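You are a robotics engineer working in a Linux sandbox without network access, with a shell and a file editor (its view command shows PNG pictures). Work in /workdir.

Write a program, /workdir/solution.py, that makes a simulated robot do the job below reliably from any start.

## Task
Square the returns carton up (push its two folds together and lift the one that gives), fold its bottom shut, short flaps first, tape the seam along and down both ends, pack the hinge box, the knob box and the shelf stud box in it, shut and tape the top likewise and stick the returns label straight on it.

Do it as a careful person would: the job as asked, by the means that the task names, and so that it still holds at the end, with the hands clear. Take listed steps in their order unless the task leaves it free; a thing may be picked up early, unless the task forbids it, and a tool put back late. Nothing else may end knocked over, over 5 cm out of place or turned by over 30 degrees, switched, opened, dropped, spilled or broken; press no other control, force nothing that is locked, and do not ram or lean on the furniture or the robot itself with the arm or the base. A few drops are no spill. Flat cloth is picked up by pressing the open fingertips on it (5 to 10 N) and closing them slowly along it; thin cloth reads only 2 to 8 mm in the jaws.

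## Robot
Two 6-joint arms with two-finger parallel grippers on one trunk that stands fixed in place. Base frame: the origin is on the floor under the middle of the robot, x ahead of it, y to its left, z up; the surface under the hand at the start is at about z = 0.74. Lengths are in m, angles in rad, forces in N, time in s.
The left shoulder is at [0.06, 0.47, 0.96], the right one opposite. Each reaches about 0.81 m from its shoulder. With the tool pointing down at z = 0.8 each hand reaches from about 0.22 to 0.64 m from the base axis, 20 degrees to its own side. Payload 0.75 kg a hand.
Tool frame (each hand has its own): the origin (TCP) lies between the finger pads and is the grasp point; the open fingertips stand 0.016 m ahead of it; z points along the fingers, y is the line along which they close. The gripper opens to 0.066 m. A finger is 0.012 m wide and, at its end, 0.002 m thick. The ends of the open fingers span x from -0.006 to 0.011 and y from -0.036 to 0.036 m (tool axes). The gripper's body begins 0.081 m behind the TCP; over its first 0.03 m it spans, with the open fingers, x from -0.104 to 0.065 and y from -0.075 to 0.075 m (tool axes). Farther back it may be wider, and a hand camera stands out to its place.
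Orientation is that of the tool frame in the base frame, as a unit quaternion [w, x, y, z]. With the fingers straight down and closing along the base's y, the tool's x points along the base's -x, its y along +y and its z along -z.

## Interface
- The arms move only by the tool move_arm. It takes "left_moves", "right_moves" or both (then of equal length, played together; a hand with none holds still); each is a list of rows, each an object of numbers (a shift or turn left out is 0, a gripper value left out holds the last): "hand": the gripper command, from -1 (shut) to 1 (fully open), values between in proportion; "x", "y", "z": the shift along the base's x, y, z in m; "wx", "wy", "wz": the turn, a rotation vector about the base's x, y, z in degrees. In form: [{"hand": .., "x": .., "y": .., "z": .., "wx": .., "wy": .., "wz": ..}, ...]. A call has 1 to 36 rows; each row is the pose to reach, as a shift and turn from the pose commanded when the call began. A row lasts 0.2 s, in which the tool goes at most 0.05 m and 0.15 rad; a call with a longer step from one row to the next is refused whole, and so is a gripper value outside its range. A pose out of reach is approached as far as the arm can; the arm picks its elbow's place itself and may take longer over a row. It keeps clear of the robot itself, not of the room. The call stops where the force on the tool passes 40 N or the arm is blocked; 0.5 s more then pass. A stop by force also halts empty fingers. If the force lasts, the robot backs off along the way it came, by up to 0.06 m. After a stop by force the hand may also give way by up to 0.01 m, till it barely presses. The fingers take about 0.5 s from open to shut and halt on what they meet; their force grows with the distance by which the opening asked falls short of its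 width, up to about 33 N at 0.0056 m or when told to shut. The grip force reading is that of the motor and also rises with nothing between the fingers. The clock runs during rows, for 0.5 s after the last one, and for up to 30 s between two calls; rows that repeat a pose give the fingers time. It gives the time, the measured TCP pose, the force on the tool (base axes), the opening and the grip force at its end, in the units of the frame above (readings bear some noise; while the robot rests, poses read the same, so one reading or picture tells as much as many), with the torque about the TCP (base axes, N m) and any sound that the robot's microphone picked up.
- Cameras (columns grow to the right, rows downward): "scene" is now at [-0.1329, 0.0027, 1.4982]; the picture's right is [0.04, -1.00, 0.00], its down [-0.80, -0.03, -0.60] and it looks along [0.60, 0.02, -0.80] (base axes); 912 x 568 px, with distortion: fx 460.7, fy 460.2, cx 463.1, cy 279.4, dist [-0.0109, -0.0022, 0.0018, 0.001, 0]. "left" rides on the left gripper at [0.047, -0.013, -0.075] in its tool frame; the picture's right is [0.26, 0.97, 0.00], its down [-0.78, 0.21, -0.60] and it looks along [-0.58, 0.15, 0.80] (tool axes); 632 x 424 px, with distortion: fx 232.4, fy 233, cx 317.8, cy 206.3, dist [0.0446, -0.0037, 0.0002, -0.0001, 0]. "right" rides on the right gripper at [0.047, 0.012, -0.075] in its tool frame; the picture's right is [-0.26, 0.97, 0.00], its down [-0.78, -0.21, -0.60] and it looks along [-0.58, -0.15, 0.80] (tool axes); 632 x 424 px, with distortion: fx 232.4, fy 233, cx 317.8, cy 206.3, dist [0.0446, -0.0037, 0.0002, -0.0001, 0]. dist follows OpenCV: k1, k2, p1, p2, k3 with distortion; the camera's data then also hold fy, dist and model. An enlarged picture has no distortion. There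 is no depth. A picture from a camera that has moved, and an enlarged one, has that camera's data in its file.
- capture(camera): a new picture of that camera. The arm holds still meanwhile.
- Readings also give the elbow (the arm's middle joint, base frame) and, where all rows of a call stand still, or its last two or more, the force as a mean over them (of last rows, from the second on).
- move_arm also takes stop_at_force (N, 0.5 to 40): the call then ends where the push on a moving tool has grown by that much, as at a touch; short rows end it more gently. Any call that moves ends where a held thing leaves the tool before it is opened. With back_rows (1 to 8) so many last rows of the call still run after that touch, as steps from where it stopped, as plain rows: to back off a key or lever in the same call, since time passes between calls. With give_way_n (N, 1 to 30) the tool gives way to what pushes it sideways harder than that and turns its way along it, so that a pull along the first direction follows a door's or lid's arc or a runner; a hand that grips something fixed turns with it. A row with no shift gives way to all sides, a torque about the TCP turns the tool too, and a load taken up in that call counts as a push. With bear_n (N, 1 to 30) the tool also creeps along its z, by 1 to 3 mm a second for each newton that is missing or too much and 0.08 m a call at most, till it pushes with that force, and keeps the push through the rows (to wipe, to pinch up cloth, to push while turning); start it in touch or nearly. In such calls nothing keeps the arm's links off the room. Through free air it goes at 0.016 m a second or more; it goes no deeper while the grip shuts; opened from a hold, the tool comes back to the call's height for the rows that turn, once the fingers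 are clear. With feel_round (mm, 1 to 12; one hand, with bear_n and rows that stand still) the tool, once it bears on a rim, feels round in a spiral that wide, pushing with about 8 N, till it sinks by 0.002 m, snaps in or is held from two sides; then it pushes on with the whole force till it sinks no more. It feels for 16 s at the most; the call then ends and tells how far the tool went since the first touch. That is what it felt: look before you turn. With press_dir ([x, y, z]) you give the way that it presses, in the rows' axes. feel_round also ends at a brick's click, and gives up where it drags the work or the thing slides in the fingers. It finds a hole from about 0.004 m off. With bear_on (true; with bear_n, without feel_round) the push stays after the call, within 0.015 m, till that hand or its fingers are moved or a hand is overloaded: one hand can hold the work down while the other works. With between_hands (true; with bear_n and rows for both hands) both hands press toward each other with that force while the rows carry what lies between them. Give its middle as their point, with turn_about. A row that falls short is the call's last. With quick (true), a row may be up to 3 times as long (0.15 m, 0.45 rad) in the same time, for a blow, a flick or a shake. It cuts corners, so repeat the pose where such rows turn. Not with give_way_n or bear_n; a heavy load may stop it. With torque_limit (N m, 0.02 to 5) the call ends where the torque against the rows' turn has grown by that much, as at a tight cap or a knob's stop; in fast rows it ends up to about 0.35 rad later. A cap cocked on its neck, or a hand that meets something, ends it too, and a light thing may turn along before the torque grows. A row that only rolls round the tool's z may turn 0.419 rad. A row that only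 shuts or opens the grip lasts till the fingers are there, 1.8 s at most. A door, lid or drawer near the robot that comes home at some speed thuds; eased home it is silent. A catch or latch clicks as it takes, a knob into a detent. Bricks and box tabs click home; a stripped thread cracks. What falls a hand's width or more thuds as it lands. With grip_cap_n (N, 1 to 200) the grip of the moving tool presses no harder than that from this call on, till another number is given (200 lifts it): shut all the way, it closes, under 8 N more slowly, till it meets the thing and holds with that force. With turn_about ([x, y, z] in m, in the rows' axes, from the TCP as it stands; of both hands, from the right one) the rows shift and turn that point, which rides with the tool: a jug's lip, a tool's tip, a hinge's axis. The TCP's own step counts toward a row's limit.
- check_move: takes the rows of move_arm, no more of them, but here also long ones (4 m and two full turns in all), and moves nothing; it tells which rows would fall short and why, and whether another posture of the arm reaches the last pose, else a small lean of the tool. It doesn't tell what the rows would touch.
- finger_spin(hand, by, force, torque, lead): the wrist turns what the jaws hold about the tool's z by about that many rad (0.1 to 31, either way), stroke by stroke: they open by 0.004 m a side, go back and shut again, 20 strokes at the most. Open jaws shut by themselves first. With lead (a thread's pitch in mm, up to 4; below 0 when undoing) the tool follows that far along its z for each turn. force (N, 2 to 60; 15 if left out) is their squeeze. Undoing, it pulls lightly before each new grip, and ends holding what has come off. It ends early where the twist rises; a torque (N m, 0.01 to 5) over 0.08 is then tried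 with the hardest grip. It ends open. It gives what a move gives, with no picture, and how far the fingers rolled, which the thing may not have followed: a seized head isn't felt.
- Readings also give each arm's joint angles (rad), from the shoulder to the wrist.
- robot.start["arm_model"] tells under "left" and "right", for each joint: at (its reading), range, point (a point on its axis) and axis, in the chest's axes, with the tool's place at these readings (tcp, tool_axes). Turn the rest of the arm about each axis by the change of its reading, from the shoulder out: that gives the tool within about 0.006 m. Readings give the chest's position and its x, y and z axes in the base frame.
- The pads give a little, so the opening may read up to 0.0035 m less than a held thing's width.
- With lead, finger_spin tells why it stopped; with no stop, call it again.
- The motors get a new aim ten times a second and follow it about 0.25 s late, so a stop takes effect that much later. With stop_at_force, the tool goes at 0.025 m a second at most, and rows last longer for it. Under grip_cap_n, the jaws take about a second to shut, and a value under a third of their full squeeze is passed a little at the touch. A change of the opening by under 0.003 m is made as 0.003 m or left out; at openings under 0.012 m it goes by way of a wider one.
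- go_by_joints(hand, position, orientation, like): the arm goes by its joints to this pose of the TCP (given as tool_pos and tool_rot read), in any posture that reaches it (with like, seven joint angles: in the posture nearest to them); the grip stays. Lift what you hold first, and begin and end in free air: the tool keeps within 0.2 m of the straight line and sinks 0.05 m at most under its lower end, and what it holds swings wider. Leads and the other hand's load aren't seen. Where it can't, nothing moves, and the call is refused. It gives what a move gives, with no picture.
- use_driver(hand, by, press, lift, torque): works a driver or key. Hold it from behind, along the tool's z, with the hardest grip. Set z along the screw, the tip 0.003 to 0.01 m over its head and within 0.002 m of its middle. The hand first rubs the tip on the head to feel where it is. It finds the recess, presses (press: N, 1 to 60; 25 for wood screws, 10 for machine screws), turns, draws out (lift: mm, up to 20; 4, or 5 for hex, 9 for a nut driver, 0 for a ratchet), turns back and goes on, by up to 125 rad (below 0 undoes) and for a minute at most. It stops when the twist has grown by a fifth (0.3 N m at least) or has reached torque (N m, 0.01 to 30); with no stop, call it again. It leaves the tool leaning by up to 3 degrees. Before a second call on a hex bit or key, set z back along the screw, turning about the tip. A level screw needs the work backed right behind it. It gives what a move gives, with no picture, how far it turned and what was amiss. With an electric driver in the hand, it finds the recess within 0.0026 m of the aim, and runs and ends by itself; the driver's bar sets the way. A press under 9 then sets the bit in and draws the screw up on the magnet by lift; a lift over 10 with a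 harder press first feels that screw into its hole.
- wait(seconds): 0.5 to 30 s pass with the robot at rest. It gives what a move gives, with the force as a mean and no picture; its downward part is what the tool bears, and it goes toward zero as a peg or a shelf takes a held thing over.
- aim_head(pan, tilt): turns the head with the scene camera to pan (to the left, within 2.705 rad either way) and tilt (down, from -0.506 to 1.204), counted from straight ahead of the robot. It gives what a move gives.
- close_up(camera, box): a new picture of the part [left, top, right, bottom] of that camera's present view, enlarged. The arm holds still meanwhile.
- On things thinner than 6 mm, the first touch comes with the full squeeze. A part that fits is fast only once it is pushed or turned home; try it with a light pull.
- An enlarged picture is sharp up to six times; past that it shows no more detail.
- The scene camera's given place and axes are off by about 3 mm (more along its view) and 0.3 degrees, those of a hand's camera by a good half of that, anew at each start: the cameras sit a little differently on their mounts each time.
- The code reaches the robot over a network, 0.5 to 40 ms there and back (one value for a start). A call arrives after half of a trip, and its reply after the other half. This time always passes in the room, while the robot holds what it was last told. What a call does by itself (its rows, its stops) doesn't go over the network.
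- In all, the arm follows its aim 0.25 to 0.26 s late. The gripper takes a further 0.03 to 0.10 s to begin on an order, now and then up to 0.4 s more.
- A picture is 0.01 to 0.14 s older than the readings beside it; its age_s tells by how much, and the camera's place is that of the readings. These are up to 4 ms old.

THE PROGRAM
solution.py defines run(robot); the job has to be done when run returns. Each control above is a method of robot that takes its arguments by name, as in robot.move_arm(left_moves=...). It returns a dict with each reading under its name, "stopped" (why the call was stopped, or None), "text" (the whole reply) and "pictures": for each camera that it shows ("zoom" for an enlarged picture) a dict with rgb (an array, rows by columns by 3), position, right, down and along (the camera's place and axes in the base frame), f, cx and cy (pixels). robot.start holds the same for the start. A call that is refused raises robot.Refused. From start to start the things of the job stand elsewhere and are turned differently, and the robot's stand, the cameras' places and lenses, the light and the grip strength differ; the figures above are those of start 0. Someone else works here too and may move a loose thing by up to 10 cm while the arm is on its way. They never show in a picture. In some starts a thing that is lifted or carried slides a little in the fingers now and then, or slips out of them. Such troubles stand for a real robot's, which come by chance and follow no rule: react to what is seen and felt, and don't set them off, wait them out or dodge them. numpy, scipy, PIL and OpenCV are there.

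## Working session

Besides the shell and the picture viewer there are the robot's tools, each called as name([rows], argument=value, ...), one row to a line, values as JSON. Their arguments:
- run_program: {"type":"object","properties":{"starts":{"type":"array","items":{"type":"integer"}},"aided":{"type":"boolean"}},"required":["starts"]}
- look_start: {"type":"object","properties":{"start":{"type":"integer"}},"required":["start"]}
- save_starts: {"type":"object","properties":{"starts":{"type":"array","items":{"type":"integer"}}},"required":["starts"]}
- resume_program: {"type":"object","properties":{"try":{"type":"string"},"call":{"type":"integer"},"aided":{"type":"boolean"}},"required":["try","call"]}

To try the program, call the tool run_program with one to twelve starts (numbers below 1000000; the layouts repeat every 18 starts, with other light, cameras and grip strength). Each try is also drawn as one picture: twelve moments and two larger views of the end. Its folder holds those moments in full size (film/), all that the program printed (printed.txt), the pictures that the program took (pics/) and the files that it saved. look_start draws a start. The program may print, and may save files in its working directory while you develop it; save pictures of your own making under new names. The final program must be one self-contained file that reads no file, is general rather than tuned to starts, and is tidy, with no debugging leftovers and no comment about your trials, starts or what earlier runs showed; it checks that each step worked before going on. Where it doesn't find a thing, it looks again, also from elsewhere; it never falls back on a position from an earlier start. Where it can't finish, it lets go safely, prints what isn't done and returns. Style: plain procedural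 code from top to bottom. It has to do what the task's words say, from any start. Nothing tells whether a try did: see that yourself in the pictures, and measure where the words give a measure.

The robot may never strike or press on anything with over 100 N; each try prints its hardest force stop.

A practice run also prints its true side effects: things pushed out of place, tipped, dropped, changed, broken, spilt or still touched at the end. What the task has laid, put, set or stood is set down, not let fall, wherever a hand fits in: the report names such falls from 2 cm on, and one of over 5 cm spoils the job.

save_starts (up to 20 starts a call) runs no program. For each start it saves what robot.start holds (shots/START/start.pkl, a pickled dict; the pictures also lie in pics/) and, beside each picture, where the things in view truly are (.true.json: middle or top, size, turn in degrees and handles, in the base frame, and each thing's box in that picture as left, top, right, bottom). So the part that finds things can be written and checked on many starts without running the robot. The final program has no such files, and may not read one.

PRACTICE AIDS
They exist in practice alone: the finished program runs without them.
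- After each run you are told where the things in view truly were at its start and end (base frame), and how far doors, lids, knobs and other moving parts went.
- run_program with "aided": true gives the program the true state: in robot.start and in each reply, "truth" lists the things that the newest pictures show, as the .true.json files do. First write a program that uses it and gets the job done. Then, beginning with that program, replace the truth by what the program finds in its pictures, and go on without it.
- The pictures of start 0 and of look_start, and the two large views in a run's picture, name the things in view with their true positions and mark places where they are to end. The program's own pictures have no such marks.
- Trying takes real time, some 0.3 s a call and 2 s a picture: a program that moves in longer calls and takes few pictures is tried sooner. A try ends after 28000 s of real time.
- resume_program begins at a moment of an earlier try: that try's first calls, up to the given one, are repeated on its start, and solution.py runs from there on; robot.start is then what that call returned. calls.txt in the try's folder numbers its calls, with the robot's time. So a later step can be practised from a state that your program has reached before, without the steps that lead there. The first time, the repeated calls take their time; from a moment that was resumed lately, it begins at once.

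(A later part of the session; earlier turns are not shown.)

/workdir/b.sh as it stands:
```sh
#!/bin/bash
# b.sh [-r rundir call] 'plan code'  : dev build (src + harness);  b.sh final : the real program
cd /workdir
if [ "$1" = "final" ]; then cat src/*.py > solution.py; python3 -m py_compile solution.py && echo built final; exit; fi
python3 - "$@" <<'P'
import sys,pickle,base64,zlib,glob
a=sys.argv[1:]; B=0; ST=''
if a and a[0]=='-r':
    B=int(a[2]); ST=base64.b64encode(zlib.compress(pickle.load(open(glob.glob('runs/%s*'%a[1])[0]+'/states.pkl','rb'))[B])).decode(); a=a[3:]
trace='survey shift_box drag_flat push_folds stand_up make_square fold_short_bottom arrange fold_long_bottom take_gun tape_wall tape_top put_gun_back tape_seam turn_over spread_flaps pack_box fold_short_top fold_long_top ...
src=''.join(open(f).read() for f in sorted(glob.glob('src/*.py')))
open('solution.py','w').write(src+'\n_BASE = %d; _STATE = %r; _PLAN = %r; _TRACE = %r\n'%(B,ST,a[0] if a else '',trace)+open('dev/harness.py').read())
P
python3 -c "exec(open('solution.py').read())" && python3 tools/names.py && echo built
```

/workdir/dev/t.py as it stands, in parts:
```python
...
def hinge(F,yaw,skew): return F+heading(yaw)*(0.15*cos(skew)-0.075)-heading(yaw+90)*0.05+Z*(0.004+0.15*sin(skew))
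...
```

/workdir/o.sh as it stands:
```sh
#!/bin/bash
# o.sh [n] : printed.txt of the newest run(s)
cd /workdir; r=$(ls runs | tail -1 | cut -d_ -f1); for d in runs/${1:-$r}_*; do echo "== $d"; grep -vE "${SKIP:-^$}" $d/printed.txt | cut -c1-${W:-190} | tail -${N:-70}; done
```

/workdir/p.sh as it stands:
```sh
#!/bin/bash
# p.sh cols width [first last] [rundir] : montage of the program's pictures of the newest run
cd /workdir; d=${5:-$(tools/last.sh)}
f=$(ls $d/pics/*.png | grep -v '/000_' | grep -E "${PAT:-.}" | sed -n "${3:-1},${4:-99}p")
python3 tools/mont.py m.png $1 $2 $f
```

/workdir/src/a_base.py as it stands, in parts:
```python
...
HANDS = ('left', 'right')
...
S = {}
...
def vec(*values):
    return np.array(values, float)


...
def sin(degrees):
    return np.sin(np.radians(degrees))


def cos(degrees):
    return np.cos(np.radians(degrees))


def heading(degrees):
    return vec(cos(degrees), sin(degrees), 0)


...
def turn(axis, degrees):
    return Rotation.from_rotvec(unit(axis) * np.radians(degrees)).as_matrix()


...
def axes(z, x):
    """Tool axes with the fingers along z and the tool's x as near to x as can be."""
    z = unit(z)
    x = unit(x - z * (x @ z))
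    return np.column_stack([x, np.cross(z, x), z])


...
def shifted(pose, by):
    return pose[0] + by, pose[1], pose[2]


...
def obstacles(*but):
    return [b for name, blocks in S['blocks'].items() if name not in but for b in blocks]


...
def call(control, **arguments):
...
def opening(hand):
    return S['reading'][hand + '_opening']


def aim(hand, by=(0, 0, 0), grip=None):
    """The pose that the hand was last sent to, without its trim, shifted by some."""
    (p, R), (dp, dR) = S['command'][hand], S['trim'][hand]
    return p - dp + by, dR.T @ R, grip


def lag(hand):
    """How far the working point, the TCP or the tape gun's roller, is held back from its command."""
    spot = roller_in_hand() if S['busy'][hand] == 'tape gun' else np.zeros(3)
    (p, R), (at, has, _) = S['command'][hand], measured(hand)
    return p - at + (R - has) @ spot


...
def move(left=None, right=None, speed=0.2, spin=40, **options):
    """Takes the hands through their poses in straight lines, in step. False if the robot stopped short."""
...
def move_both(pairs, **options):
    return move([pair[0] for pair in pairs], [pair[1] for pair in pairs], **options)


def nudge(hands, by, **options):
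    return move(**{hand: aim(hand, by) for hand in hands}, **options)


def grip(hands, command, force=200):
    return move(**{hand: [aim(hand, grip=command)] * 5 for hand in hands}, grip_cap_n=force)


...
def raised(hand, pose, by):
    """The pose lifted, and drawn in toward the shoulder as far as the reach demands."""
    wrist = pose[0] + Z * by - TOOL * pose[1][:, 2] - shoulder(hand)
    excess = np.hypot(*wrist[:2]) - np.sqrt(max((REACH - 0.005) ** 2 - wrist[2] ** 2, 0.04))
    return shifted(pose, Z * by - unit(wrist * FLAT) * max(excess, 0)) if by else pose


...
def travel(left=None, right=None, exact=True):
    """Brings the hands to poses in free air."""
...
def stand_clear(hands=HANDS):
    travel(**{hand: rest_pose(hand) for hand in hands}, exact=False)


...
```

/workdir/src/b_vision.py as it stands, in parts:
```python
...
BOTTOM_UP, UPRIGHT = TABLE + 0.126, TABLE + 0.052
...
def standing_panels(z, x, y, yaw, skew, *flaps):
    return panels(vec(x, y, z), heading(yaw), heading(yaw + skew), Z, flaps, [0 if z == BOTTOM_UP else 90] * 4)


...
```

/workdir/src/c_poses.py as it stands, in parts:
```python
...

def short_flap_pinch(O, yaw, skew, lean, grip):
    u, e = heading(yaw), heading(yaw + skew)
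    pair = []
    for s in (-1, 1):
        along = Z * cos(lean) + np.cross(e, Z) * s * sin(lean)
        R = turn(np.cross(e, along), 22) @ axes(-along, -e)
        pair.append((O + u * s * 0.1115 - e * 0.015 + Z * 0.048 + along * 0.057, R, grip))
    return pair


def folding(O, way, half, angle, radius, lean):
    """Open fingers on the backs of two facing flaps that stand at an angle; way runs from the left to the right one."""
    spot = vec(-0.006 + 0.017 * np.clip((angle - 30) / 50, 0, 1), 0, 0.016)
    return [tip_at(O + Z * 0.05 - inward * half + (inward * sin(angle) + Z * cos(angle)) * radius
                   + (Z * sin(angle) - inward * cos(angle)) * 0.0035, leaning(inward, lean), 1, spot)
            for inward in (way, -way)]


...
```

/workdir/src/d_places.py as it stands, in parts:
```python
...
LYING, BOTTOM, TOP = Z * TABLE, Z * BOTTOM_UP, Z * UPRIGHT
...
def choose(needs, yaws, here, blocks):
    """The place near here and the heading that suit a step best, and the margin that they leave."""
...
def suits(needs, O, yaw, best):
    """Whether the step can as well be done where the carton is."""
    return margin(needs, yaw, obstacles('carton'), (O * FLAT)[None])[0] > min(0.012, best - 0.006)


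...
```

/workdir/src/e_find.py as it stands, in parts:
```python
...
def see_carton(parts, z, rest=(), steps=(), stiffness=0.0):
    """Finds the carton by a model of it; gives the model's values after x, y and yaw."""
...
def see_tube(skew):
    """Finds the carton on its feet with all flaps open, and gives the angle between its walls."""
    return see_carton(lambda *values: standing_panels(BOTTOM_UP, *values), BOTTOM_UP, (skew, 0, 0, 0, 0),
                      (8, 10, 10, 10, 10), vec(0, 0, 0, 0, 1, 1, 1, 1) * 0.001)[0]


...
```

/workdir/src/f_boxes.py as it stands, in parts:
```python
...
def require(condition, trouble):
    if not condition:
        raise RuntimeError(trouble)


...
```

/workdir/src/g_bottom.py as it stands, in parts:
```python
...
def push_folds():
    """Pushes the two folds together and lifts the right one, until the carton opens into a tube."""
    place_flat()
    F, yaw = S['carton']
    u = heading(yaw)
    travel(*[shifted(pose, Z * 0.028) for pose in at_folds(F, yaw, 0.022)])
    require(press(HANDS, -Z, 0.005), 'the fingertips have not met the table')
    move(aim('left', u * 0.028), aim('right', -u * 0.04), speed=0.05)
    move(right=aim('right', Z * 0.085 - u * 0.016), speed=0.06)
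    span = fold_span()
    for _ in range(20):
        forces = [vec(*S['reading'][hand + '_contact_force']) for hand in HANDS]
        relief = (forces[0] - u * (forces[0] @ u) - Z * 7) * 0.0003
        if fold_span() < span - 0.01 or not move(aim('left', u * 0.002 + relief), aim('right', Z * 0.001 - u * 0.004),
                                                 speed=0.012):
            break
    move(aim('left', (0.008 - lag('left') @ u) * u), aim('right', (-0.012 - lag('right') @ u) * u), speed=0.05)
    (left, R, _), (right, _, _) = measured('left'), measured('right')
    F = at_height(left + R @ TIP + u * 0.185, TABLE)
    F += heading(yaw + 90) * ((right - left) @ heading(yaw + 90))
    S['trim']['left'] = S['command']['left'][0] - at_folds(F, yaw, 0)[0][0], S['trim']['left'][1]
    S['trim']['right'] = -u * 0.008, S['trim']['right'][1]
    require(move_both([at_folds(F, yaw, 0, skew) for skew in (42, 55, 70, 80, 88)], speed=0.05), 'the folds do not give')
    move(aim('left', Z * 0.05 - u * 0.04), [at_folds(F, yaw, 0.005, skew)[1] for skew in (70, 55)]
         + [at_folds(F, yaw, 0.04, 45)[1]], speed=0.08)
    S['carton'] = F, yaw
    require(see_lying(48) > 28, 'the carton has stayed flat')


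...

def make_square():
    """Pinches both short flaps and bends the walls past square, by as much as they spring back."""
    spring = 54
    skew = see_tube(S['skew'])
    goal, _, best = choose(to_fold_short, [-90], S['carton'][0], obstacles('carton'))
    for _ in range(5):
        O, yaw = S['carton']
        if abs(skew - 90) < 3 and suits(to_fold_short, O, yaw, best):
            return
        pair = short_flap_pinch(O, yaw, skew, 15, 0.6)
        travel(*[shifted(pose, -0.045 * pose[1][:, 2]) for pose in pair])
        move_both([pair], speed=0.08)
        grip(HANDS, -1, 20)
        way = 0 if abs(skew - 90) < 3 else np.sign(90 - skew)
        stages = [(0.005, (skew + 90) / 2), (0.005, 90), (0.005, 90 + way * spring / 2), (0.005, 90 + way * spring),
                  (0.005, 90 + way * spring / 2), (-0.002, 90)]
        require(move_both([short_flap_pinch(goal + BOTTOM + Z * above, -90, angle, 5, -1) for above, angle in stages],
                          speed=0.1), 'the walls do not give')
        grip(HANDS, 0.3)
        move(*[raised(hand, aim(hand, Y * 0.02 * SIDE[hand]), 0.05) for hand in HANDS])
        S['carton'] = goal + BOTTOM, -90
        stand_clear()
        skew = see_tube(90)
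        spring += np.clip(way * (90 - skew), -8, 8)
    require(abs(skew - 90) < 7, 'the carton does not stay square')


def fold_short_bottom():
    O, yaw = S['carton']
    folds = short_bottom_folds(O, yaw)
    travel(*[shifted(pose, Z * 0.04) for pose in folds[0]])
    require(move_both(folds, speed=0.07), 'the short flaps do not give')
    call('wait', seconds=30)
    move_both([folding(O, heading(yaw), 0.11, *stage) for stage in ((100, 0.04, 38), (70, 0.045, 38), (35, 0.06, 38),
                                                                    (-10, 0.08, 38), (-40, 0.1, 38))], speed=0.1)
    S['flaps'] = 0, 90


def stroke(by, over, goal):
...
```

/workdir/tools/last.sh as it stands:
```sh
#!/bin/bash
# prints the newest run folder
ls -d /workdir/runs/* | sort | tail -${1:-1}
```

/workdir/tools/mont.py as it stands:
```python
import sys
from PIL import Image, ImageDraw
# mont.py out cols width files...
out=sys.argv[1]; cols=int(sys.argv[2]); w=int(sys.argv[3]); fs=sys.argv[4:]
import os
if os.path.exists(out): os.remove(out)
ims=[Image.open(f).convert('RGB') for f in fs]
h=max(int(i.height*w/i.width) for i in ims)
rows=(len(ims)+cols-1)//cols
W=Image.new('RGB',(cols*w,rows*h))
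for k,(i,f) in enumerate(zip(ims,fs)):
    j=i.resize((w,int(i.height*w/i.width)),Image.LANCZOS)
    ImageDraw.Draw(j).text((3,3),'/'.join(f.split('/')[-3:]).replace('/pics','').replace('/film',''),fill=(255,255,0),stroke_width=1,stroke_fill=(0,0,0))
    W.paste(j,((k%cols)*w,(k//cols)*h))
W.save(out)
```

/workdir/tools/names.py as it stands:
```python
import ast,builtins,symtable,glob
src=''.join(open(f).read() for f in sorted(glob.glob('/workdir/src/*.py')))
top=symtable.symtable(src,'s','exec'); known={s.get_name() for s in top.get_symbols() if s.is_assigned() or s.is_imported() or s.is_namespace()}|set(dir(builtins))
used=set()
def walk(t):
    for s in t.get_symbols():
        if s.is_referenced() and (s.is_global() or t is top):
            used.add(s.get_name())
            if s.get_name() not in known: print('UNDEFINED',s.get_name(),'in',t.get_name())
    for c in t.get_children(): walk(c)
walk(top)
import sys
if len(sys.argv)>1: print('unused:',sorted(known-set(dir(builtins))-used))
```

View /workdir/m.png

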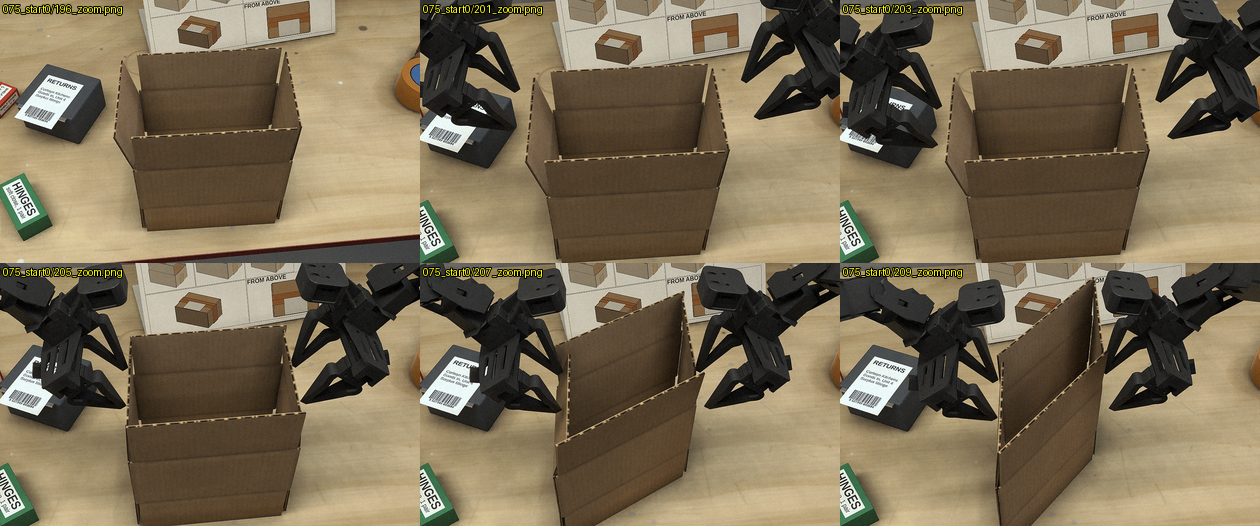

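```bash
cd /workdir && ./b.sh -r 074 160 'O,yaw=S["carton"]; peek(); print(cs())
folds = short_bottom_folds(O, yaw)
travel(*[shifted(pose, Z * 0.04) for pose in folds[0]])
move_both([folds[0]],speed=0.1)
move_both([folds[2],folds[4]],speed=0.24); peek(0.35,O+Z*0.08); hands(cs())
move_both(folds[5:],speed=0.07); peek(0.35,O+Z*0.08); hands(cs())
call("wait",seconds=30); print(cs())
move_both([folding(O, heading(yaw), 0.11, *stage) for stage in ((100, 0.04, 38), (70, 0.045, 38), (35, 0.06, 38), (-10, 0.08, 38), (-40, 0.1, 38))], speed=0.1)
S["flaps"]=0,90; mark("short")
O,yaw=see_standing(); over=vec(0.39,-0.06,O[2]); normal=yaw+180
travel(*turning(O,yaw,normal,0.022,False))
for place,a,gap in [(O,0,-0.006),(over,0,-0.006)]+[(over,a,-0.006) for a in (12,24,36,46)]+[(over,46,0.025)]:
    move_both([turning(place,yaw+a,normal+a,gap,False)],speed=0.08); hands(cs()[:32]); a in (24,46) and peek()
'
```

```text
built
```

resume_program(try="074_start0", call=160, aided=true)

```text
start 0: the program ran to its end; ended at 312 s after 25 calls; force stops 0; side effects: none; picture: runs/076_start0/film.png
truly, at the start (base frame, m): returns carton middle [0.375, -0.132, 0.742], turned -90.0 degrees; hinge box middle [0.338, 0.208, 0.759], turned -56.0 degrees; returns carton inside top [0.331, -0.133, 0.818], turned -90.0 degrees; knob box middle [0.325, 0.058, 0.759], turned 24.0 degrees; shelf stud box middle [0.531, 0.038, 0.754], turned 117.0 degrees; returns label middle [0.523, 0.204, 0.815], turned -117.0 degrees; returns carton left wall middle [0.375, -0.097, 0.748], turned to 2.0 degrees (shut 90.0, open 0.0); returns carton left bottom flap middle [0.29, -0.098, 0.748], turned to 0.0 degrees (shut 90.0, open 0.0); returns carton front bottom flap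 middle [0.287, -0.133, 0.742], turned to 0.0 degrees (shut 90.0, open 0.0); label feeder middle [0.546, 0.193, 0.777], turned -117.0 degrees; returns carton left top flap middle [0.46, -0.097, 0.748], turned to 0.0 degrees (shut 90.0, open 0.0); returns carton front top flap middle [0.464, -0.132, 0.742], turned to 0.0 degrees (shut 90.0, open 0.0); returns carton back wall middle [0.376, -0.282, 0.751], turned to 178.0 degrees (shut 90.0, open 0.0); returns carton back bottom flap middle [0.288, -0.283, 0.751], turned to 0.0 degrees (shut 90.0, open 0.0); returns carton back top flap middle [0.465, -0.282, 0.751], turned to 0.0 degrees (shut 90.0, open 0.0)
truly, at the end (base frame, m): returns carton middle [0.335, -0.11, 0.866], turned -31.0 degrees; hinge box middle [0.337, 0.245, 0.759], turned -151.0 degrees; knob box middle [0.294, 0.341, 0.759], turned -150.0 degrees; shelf stud box middle [0.593, 0.322, 0.754], turned 149.0 degrees; returns label middle [0.523, 0.204, 0.815], turned -117.0 degrees; returns carton right wall middle [0.488, -0.119, 0.866], turned to 71.4 degrees (shut 90.0, open 0.0); returns carton left wall middle [0.298, -0.001, 0.866], turned to 71.4 degrees (shut 90.0, open 0.0); returns carton right top flap middle [0.489, -0.12, 0.782], turned to -1.3 degrees (shut 90.0, open 0.0); returns carton left top flap middle [0.298, -0.001, 0.782], turned to -1.3 degrees (shut 90.0, open 0.0); returns carton right bottom flap middle [0.473, -0.101, 0.943], turned to 37.9 degrees (shut 90.0, open 0.0); returns carton left bottom flap middle [0.314, -0.021, 0.942], turned to 41.4 degrees (shut 90.0, open 0.0); returns carton back wall middle [0.452, -0.01, 0.866], turned to 108.6 degrees (shut 90.0, open 0.0); returns carton front top flap middle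 [0.335, -0.109, 0.778], turned to 1.1 degrees (shut 90.0, open 0.0); returns carton back top flap middle [0.451, -0.011, 0.778], turned to 0.7 degrees (shut 90.0, open 0.0); returns carton front bottom flap middle [0.33, -0.119, 0.954], turned to -15.1 degrees (shut 90.0, open 0.0); returns carton back bottom flap middle [0.456, -0.004, 0.955], turned to -11.9 degrees (shut 90.0, open 0.0)
truly, parts that move: returns carton left wall turns from 90 (shut) to 0 (open) degrees: 2 at the start, 2 to 87.5 on the way, 71.4 at the end; returns carton left bottom flap turns from 90 (shut) to 0 (open) degrees: 0 at the start, -13.8 to 72 on the way, 41.4 at the end; returns carton front bottom flap turns from 90 (shut) to 0 (open) degrees: 0 at the start, -30 to 0 on the way, -15.1 at the end; returns carton left top flap turns from 90 (shut) to 0 (open) degrees: 0 at the start, -1.3 to 0 on the way, -1.3 at the end; returns carton front top flap turns from 90 (shut) to 0 (open) degrees: 0 at the start, -1.1 to 2.2 on the way, 1.1 at the end; returns carton back wall turns from 90 (shut) to 0 (open) degrees: 178 at the start, 92.5 to 178 on the way, 108.6 at the end; returns carton back bottom flap turns from 90 (shut) to 0 (open) degrees: 0 at the start, -22.8 to 0.2 on the way, -11.9 at the end; returns carton back top flap turns from 90 (shut) to 0 (open) degrees: 0 at the start, 0 to 1.4 on the way, 0.7 at the end
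 
   O[ 0.384 -0.06   0.865] y-79.0 t[-0. -0. -1.] th77.6 bb=-9 fb=-16 lb=58 rb=44  #167 l[0.376 0.012 0.959] lag[-21 -21  -6] F[-3 18  8] o66 r[ 0.368 -0.157  0.953] lag[-15  21  -9] F[ -2 -15   9] o65
   O[ 0.381 -0.062  0.866] y-79.0 t[-0. -0. -1.] th78.5 bb=-17 fb=-27 lb=70 rb=60  #169 l[0.367 0.009 0.95 ] lag[-12  12 -53] F[ 2  0 28] o65 r[ 0.363 -0.148  0.944] lag[-11 -18 -57] F[-6 -3 36] o65
O[ 0.38  -0.062  0.866] y-79.0 t[-0. -0. -1.] th79.0 bb=-23 fb=-30 lb=72 rb=68 
MARK 171 short t=302 real=38 O[ 0.368 -0.063  0.866] y-81.0 t[-0. -0. -1.] th78.9 bb=-10 fb=-15 lb=42 rb=39 
   carton #172 [ 0.376 -0.063] -90.4 [ -6. -15.  94.  92.] m0.91 err [8. 0.] -9.4  th78.9 bb=-10 fb=-15 lb=42 rb=39 
   O[ 0.368 -0.06   0.866] y-79.0 t #175 l[0.377 0.066 0.865] lag[-1 -6  1] F[-2  3  1] o0 r[ 0.373 -0.189  0.865] lag[ 2  4 -2] F[-2 -2  2] o0
   O[ 0.372 -0.056  0.866] y-76.0 t #176 l[0.389 0.067 0.864] lag[ 1 -4  2] F[-4  5  2] o0 r[ 0.385 -0.185  0.866] lag[ 4  3 -3] F[-3 -3  0] o0
   O[ 0.374 -0.058  0.866] y-69.0 t #177 l[0.372 0.066 0.859] lag[-4 -5  8] F[ 3  0 -2] o0 r[ 0.408 -0.185  0.866] lag[ 3  5 -3] F[-2 -2  1] o0
   O[ 0.382 -0.061  0.866] y-53.0 t #178 l[0.349 0.058 0.859] lag[-2 -4  7] F[ 3  0 -2] o0 r[ 0.431 -0.179  0.865] lag[ 1  6 -2] F[-2 -3  0] o0
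   O[ 0.392 -0.061  0.866] y-39.0 t #180 l[0.325 0.045 0.858] lag[ 0 -3  8] F[ 2 -1 -3] o0 r[ 0.455 -0.17   0.866] lag[-1  8 -3] F[-3 -3  0] o0
   O[ 0.395 -0.063  0.866] y-32.0 t #181 l[0.307 0.032 0.859] lag[ 1 -2  7] F[ 2  0 -2] o0 r[ 0.474 -0.159  0.865] lag[-3 10 -2] F[-3 -3  1] o0
   O[ 0.393 -0.06   0.866] y-31.0 t #183 l[0.289 0.053 0.861] lag[-3 -2  5] F[ 2 -3 -2] o0 r[ 0.489 -0.172  0.865] lag[ 3  2 -2] F[-4 -2  1] o0
```

```bash
cd /workdir && N=18 ./o.sh; PAT=zoom ./p.sh 3 420 2 7
```

```text
== runs/076_start0
 
   O[ 0.384 -0.06   0.865] y-79.0 t[-0. -0. -1.] th77.6 bb=-9 fb=-16 lb=58 rb=44  #167 l[0.376 0.012 0.959] lag[-21 -21  -6] F[-3 18  8] o66 r[ 0.368 -0.157  0.953] lag[-15  21  -9] F[ -2 -1
   O[ 0.381 -0.062  0.866] y-79.0 t[-0. -0. -1.] th78.5 bb=-17 fb=-27 lb=70 rb=60  #169 l[0.367 0.009 0.95 ] lag[-12  12 -53] F[ 2  0 28] o65 r[ 0.363 -0.148  0.944] lag[-11 -18 -57] F[-6 -3
O[ 0.38  -0.062  0.866] y-79.0 t[-0. -0. -1.] th79.0 bb=-23 fb=-30 lb=72 rb=68 
MARK 171 short t=302 real=38 O[ 0.368 -0.063  0.866] y-81.0 t[-0. -0. -1.] th78.9 bb=-10 fb=-15 lb=42 rb=39 
   carton #172 [ 0.376 -0.063] -90.4 [ -6. -15.  94.  92.] m0.91 err [8. 0.] -9.4  th78.9 bb=-10 fb=-15 lb=42 rb=39 
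   O[ 0.368 -0.06   0.866] y-79.0 t #175 l[0.377 0.066 0.865] lag[-1 -6  1] F[-2  3  1] o0 r[ 0.373 -0.189  0.865] lag[ 2  4 -2] F[-2 -2  2] o0
   O[ 0.372 -0.056  0.866] y-76.0 t #176 l[0.389 0.067 0.864] lag[ 1 -4  2] F[-4  5  2] o0 r[ 0.385 -0.185  0.866] lag[ 4  3 -3] F[-3 -3  0] o0
   O[ 0.374 -0.058  0.866] y-69.0 t #177 l[0.372 0.066 0.859] lag[-4 -5  8] F[ 3  0 -2] o0 r[ 0.408 -0.185  0.866] lag[ 3  5 -3] F[-2 -2  1] o0
   O[ 0.382 -0.061  0.866] y-53.0 t #178 l[0.349 0.058 0.859] lag[-2 -4  7] F[ 3  0 -2] o0 r[ 0.431 -0.179  0.865] lag[ 1  6 -2] F[-2 -3  0] o0
   O[ 0.392 -0.061  0.866] y-39.0 t #180 l[0.325 0.045 0.858] lag[ 0 -3  8] F[ 2 -1 -3] o0 r[ 0.455 -0.17   0.866] lag[-1  8 -3] F[-3 -3  0] o0
   O[ 0.395 -0.063  0.866] y-32.0 t #181 l[0.307 0.032 0.859] lag[ 1 -2  7] F[ 2  0 -2] o0 r[ 0.474 -0.159  0.865] lag[-3 10 -2] F[-3 -3  1] o0
   O[ 0.393 -0.06   0.866] y-31.0 t #183 l[0.289 0.053 0.861] lag[-3 -2  5] F[ 2 -3 -2] o0 r[ 0.489 -0.172  0.865] lag[ 3  2 -2] F[-4 -2  1] o0
```

View /workdir/m.png

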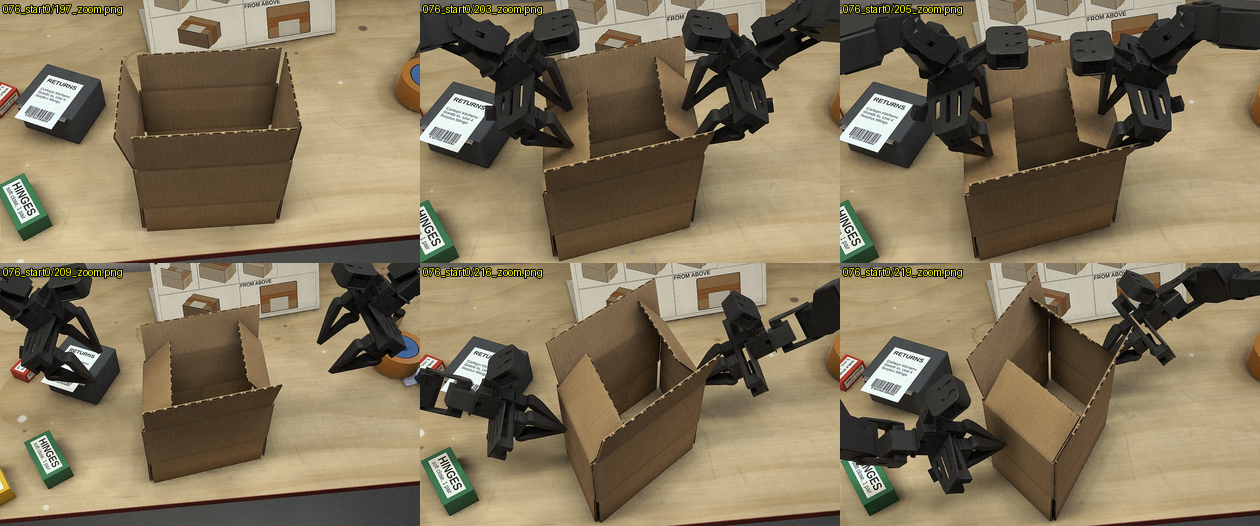

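```bash
cd /workdir
./b.sh -r 074 123 'skew=see_tube(S["skew"]); O,yaw=S["carton"]; goal=vec(0.36,-0.09,0)
pair = short_flap_pinch(O, yaw, skew, 15, 0.6)
travel(*[shifted(pose, -0.045 * pose[1][:, 2]) for pose in pair]); peek(0.3,O+Z*0.1); look("left"); look("right"); peek(); hands(cs())
move_both([pair], speed=0.08); peek(0.3,O+Z*0.1); hands(cs())
grip(HANDS,-1,200); peek(0.3,O+Z*0.1); hands(cs())
for above,angle in ((0.005,63),(0.005,90),(0.005,120),(0.005,145),(0.005,155)):
    move_both([short_flap_pinch(goal + BOTTOM + Z * above, -90, angle, 5, -1)],speed=0.1); hands(cs()); angle in (90,145) and peek(0.3,goal+BOTTOM+Z*0.1)
    print([np.round(np.degrees(turn_between(measured(h)[1],aim(h)[1]))) for h in HANDS])
call("wait",seconds=20); print(cs())
move_both([short_flap_pinch(goal + BOTTOM + Z * above, -90, angle, 5, -1) for above,angle in ((0.005,120),(-0.002,93))],speed=0.1); print(cs())
grip(HANDS,0.3); print(cs())
'
```

```text
built
```

resume_program(try="074_start0", call=123, aided=true)

```text
start 0: the program ran to its end; ended at 211 s after 22 calls; force stops 0; side effects: none; picture: runs/077_start0/film.png
truly, at the start (base frame, m): returns carton middle [0.375, -0.132, 0.742], turned -90.0 degrees; hinge box middle [0.338, 0.208, 0.759], turned -56.0 degrees; returns carton inside top [0.331, -0.133, 0.818], turned -90.0 degrees; knob box middle [0.325, 0.058, 0.759], turned 24.0 degrees; shelf stud box middle [0.531, 0.038, 0.754], turned 117.0 degrees; returns label middle [0.523, 0.204, 0.815], turned -117.0 degrees; returns carton left wall middle [0.375, -0.097, 0.748], turned to 2.0 degrees (shut 90.0, open 0.0); returns carton left bottom flap middle [0.29, -0.098, 0.748], turned to 0.0 degrees (shut 90.0, open 0.0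); returns carton front bottom flap middle [0.287, -0.133, 0.742], turned to 0.0 degrees (shut 90.0, open 0.0); label feeder middle [0.546, 0.193, 0.777], turned -117.0 degrees; returns carton left top flap middle [0.46, -0.097, 0.748], turned to 0.0 degrees (shut 90.0, open 0.0); returns carton front top flap middle [0.464, -0.132, 0.742], turned to 0.0 degrees (shut 90.0, open 0.0); returns carton back wall middle [0.376, -0.282, 0.751], turned to 178.0 degrees (shut 90.0, open 0.0); returns carton back bottom flap middle [0.288, -0.283, 0.751], turned to 0.0 degrees (shut 90.0, open 0.0); returns carton back top flap middle [0.465, -0.282, 0.751], turned to 0.0 degrees (shut 90.0, open 0.0)
truly, at the end (base frame, m): returns carton middle [0.232, -0.119, 0.866], turned -59.0 degrees; hinge box middle [0.337, 0.245, 0.759], turned -151.0 degrees; returns carton inside top [0.298, -0.079, 0.911], turned -59.0 degrees; knob box middle [0.294, 0.341, 0.759], turned -150.0 degrees; shelf stud box middle [0.593, 0.322, 0.754], turned 149.0 degrees; returns label middle [0.523, 0.204, 0.815], turned -117.0 degrees; returns carton right bottom flap middle [0.365, -0.209, 0.951], turned to -1.0 degrees (shut 90.0, open 0.0); returns carton right wall middle [0.366, -0.208, 0.866], turned to 63.5 degrees (shut 90.0, open 0.0); returns carton left bottom flap middle [0.251, -0.004, 0.95], turned to -17.4 degrees (shut 90.0, open 0.0); returns carton back bottom flap middle [0.384, -0.105, 0.955], turned to 1.4 degrees (shut 90.0, open 0.0); returns carton left wall middle [0.252, -0.016, 0.866], turned to 63.5 degrees (shut 90.0, open 0.0); returns carton front bottom flap middle [0.232, -0.119, 0.955], turned to -1.2 degrees (shut 90.0, open 0.0); returns carton back wall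 middle [0.385, -0.105, 0.866], turned to 116.5 degrees (shut 90.0, open 0.0); returns carton right top flap middle [0.365, -0.209, 0.782], turned to -1.4 degrees (shut 90.0, open 0.0); returns carton left top flap middle [0.252, -0.015, 0.782], turned to -0.5 degrees (shut 90.0, open 0.0); returns carton back top flap middle [0.385, -0.105, 0.778], turned to 0.6 degrees (shut 90.0, open 0.0)
truly, parts that move: returns carton left wall turns from 90 (shut) to 0 (open) degrees: 2 at the start, 2 to 113.3 on the way, 63.5 at the end; returns carton left bottom flap turns from 90 (shut) to 0 (open) degrees: 0 at the start, -19.3 to 8.9 on the way, -17.4 at the end; returns carton front bottom flap turns from 90 (shut) to 0 (open) degrees: 0 at the start, -5.5 to 0 on the way, -1.2 at the end; returns carton left top flap turns from 90 (shut) to 0 (open) degrees: 0 at the start, -1.4 to 1.4 on the way, -0.5 at the end; returns carton front top flap turns from 90 (shut) to 0 (open) degrees: 0 at the start, 0 to 2.1 on the way, 0.4 at the end; returns carton back wall turns from 90 (shut) to 0 (open) degrees: 178 at the start, 66.7 to 178 on the way, 116.5 at the end; returns carton back bottom flap turns from 90 (shut) to 0 (open) degrees: 0 at the start, -8.6 to 8.6 on the way, 1.4 at the end; returns carton back top flap turns from 90 (shut) to 0 (open) degrees: 0 at the start, 0 to 8.8 on the way, 0.6 at the end
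   carton #124 [ 0.349 -0.164] -83.4 [36.  1.  1.  1. -0.] m0.99 err [ 3. -6.] -0.4  th33.8 
   O[ 0.346 -0.158  0.866] y-83.0 t[-0. -0. -1.] th33.8  #130 l[ 0.336 -0.011  1.01 ] lag[-2 -4  2] F[-2  4 -1] o53 r[ 0.32  -0.268  1.01 ] lag[ 1 -1 -9] F[0 0 1] o53
   O[ 0.354 -0.172  0.866] y-85.0 t[-0. -0. -1.] th38.7 bt=6 fb=-6 lb=9  #132 l[ 0.339 -0.035  1.004] lag[ -1   0 -33] F[-6  9 18] o54 r[ 0.339 -0.272  0.969] lag[ 1 -3 -9] F[0 0 2] o53
   O[ 0.357 -0.171  0.866] y-87.0 t[-0. -0. -1.] th40.0 bt=9 rb=-13 rt=-5  #134 l[ 0.336 -0.042  1.012] lag[  2   7 -41] F[-2  3 24] o0 r[ 0.34  -0.274  0.968] lag[ 0  0 -7] F[ 0 -1  2] o3
   O[ 0.322 -0.11   0.867] y-68.0 t[-0. -0. -1.] th39.8 lb=-18 rb=-4  #135 l[0.352 0.029 0.969] lag[-2  1  9] F[ 3 -4  1] o0 r[ 0.344 -0.205  0.969] lag[ 0  5 -2] F[-3 -2 -1] o2
[array([-0.,  0.,  0.]), array([ 0., -0.,  1.])]
   O[ 0.308 -0.112  0.869] y-60.0 t[-0. -0. -1.] th57.7 lb=-18 rb=-4  #136 l[0.346 0.027 0.977] lag[ 0 -3  2] F[-3  5 -1] o0 r[ 0.347 -0.208  0.972] lag[-2  1 -5] F[4 2 2] o2
[array([-0.,  1., -0.]), array([-1., -0.,  1.])]
   O[ 0.304 -0.112  0.867] y-57.0 t[-0. -0. -1.] th84.7 lb=-18 rb=-5  #138 l[0.346 0.019 0.976] lag[ 0 -3  3] F[-2  7 -1] o0 r[ 0.353 -0.215  0.972] lag[-4  0 -4] F[3 2 0] o2
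[array([-1.,  1.,  0.]), array([-1., -1.,  1.])]
   O[ 0.29  -0.118  0.867] y-52.0 t[-0. -0. -1.] th104.9 lb=-18 rb=-6  #139 l[0.347 0.008 0.976] lag[1 1 3] F[-3  8 -2] o0 r[ 0.355 -0.22   0.971] lag[ 0  2 -4] F[-2 -1  0] o2
[array([-2.,  1.,  1.]), array([-1., -2.,  1.])]
   O[ 0.281 -0.119  0.867] y-49.0 t[-0. -0. -1.] th112.9 lb=-18 rb=-6  #141 l[0.345 0.014 0.969] lag[1 2 6] F[ 2 -4  1] o0 r[ 0.355 -0.219  0.971] lag[ 3  1 -4] F[-2  0  0] o2
[array([-2.,  1.,  1.]), array([-1., -2.,  1.])]
O[ 0.281 -0.119  0.867] y-49.0 t[-0. -0. -1.] th113.3 lb=-18 rb=-6 
O[ 0.308 -0.111  0.866] y-59.0 t[-0. -0. -1.] th64.7 lb=-19 rb=-4 
O[ 0.308 -0.112  0.866] y-59.0 t[-0. -0. -1.] th63.5 lb=-17
```

```bash
cd /workdir && N=22 W=230 ./o.sh | head -12; PAT='zoom|left|right' ./p.sh 3 420 2 10
```

```text
== runs/077_start0
   carton #124 [ 0.349 -0.164] -83.4 [36.  1.  1.  1. -0.] m0.99 err [ 3. -6.] -0.4  th33.8 
   O[ 0.346 -0.158  0.866] y-83.0 t[-0. -0. -1.] th33.8  #130 l[ 0.336 -0.011  1.01 ] lag[-2 -4  2] F[-2  4 -1] o53 r[ 0.32  -0.268  1.01 ] lag[ 1 -1 -9] F[0 0 1] o53
   O[ 0.354 -0.172  0.866] y-85.0 t[-0. -0. -1.] th38.7 bt=6 fb=-6 lb=9  #132 l[ 0.339 -0.035  1.004] lag[ -1   0 -33] F[-6  9 18] o54 r[ 0.339 -0.272  0.969] lag[ 1 -3 -9] F[0 0 2] o53
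   O[ 0.357 -0.171  0.866] y-87.0 t[-0. -0. -1.] th40.0 bt=9 rb=-13 rt=-5  #134 l[ 0.336 -0.042  1.012] lag[  2   7 -41] F[-2  3 24] o0 r[ 0.34  -0.274  0.968] lag[ 0  0 -7] F[ 0 -1  2] o3
   O[ 0.322 -0.11   0.867] y-68.0 t[-0. -0. -1.] th39.8 lb=-18 rb=-4  #135 l[0.352 0.029 0.969] lag[-2  1  9] F[ 3 -4  1] o0 r[ 0.344 -0.205  0.969] lag[ 0  5 -2] F[-3 -2 -1] o2
[array([-0.,  0.,  0.]), array([ 0., -0.,  1.])]
   O[ 0.308 -0.112  0.869] y-60.0 t[-0. -0. -1.] th57.7 lb=-18 rb=-4  #136 l[0.346 0.027 0.977] lag[ 0 -3  2] F[-3  5 -1] o0 r[ 0.347 -0.208  0.972] lag[-2  1 -5] F[4 2 2] o2
[array([-0.,  1., -0.]), array([-1., -0.,  1.])]
   O[ 0.304 -0.112  0.867] y-57.0 t[-0. -0. -1.] th84.7 lb=-18 rb=-5  #138 l[0.346 0.019 0.976] lag[ 0 -3  3] F[-2  7 -1] o0 r[ 0.353 -0.215  0.972] lag[-4  0 -4] F[3 2 0] o2
[array([-1.,  1.,  0.]), array([-1., -1.,  1.])]
   O[ 0.29  -0.118  0.867] y-52.0 t[-0. -0. -1.] th104.9 lb=-18 rb=-6  #139 l[0.347 0.008 0.976] lag[1 1 3] F[-3  8 -2] o0 r[ 0.355 -0.22   0.971] lag[ 0  2 -4] F[-2 -1  0] o2
```

View /workdir/m.png

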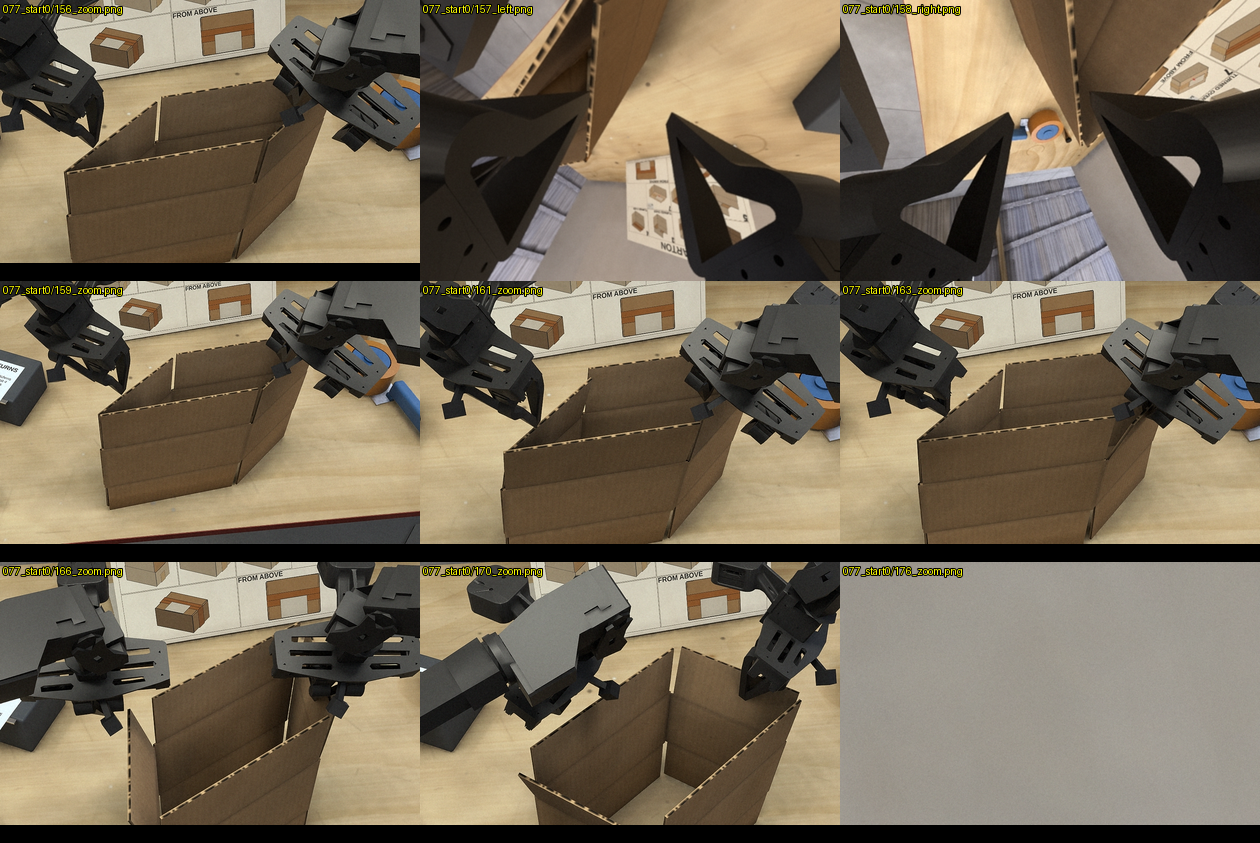

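```bash
cd /workdir
python3 - <<'P'
s=open('src/c_poses.py').read()
old=s[s.index('def short_flap_pinch'):s.index('def folding(')]
new='''def short_flap_pinch(O, yaw, skew, lean, grip, bends=(0, 0)):
    """Fingers astride both short flaps of the standing tube, which are bent inward by some degrees."""
    u, e = heading(yaw), heading(yaw + skew)
    pair = []
    for s, bend in zip((-1, 1), bends):
        out = np.cross(e, Z) * s
        along = Z * cos(lean) + out * sin(lean)
        pair.append((O + u * s * 0.1115 - e * 0.015 + Z * 0.048 + (Z * cos(bend) - out * sin(bend)) * 0.055,
                     turn(np.cross(e, along), 22) @ axes(-along, -e), grip))
    return pair


'''
s=s.replace(old,new)
open('src/c_poses.py','w').write(s)
s=open('src/e_find.py').read()
s=s.replace('''    """Finds the carton on its feet with all flaps open, and gives the angle between its walls."""
    return see_carton(lambda *values: standing_panels(BOTTOM_UP, *values), BOTTOM_UP, (skew, 0, 0, 0, 0),
                      (8, 10, 10, 10, 10), vec(0, 0, 0, 0, 1, 1, 1, 1) * 0.001)[0]
''','''    """Finds the carton on its feet with all flaps open; gives the angle between its walls and its short flaps' bends."""
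    skew, *flaps = see_carton(lambda *values: standing_panels(BOTTOM_UP, *values), BOTTOM_UP, (skew, 0, 0, 0, 0),
                              (8, 10, 10, 10, 10), vec(0, 0, 0, 0, 1, 1, 1, 1) * 0.001)
    return skew, flaps[2:]
''')
open('src/e_find.py','w').write(s)
s=open('src/g_bottom.py').read()
old=s[s.index('def make_square():'):s.index('def fold_short_bottom')]
new='''def make_square():
    """Pinches both short flaps and bends the walls past square, by more than they spring back.

    The tube is left a shade over square: from there it cannot sag back under the push on its flaps.
    """
    spring, rest = 60, 93
    skew, bends = see_tube(S['skew'])
    goal, _, best = choose(to_fold_short, [-90], S['carton'][0], obstacles('carton'))
    for _ in range(6):
        O, yaw = S['carton']
        if abs(skew - rest - 0.5) < 3 and suits(to_fold_short, O, yaw, best):
            return
        pair = short_flap_pinch(O, yaw, skew, 12, 0.5, bends)
        travel(*[shifted(pose, Z * 0.048) for pose in pair])
        move_both([pair], speed=0.08)
        landed = min(lag(hand)[2] for hand in HANDS) < -0.02
        if not landed:
            grip(HANDS, -1)
        held = not landed and min(opening(hand) for hand in HANDS) > 0.001
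        if held:
            bend = lambda *angles: move_both([short_flap_pinch(goal + BOTTOM + Z * 0.005, -90, angle, 3, -1)
                                              for angle in angles], speed=0.1)
            if skew < rest - 2.5:
                require(bend((skew + 90) / 2, 90, 90 + spring / 2, 90 + spring), 'the walls do not give')
                call('wait', seconds=15)
                bend(90 + spring / 2)
                spring = min(spring + 6, 70)
            bend(rest)
            nudge(HANDS, -Z * 0.007)
            S['carton'], skew = (goal + BOTTOM, -90), rest
        grip(HANDS, 0.3)
        move(*[raised(hand, aim(hand), 0.05) for hand in HANDS])
        stand_clear()
        skew, bends = see_tube(skew)
    require(abs(skew - 90) < 7, 'the carton does not stay square')


'''
s=s.replace(old,new)
s=s.replace('''speed=0.05), 'the folds do not give')
''','''speed=0.05), 'the folds do not give')
    call('wait', seconds=20)
''')
open('src/g_bottom.py','w').write(s)
P
./b.sh -r 070 98 'push_folds(); stand_up(); V["verbose"]=2; make_square(); V["verbose"]=0; peek(); fold_short_bottom()'
```

```text
built
```

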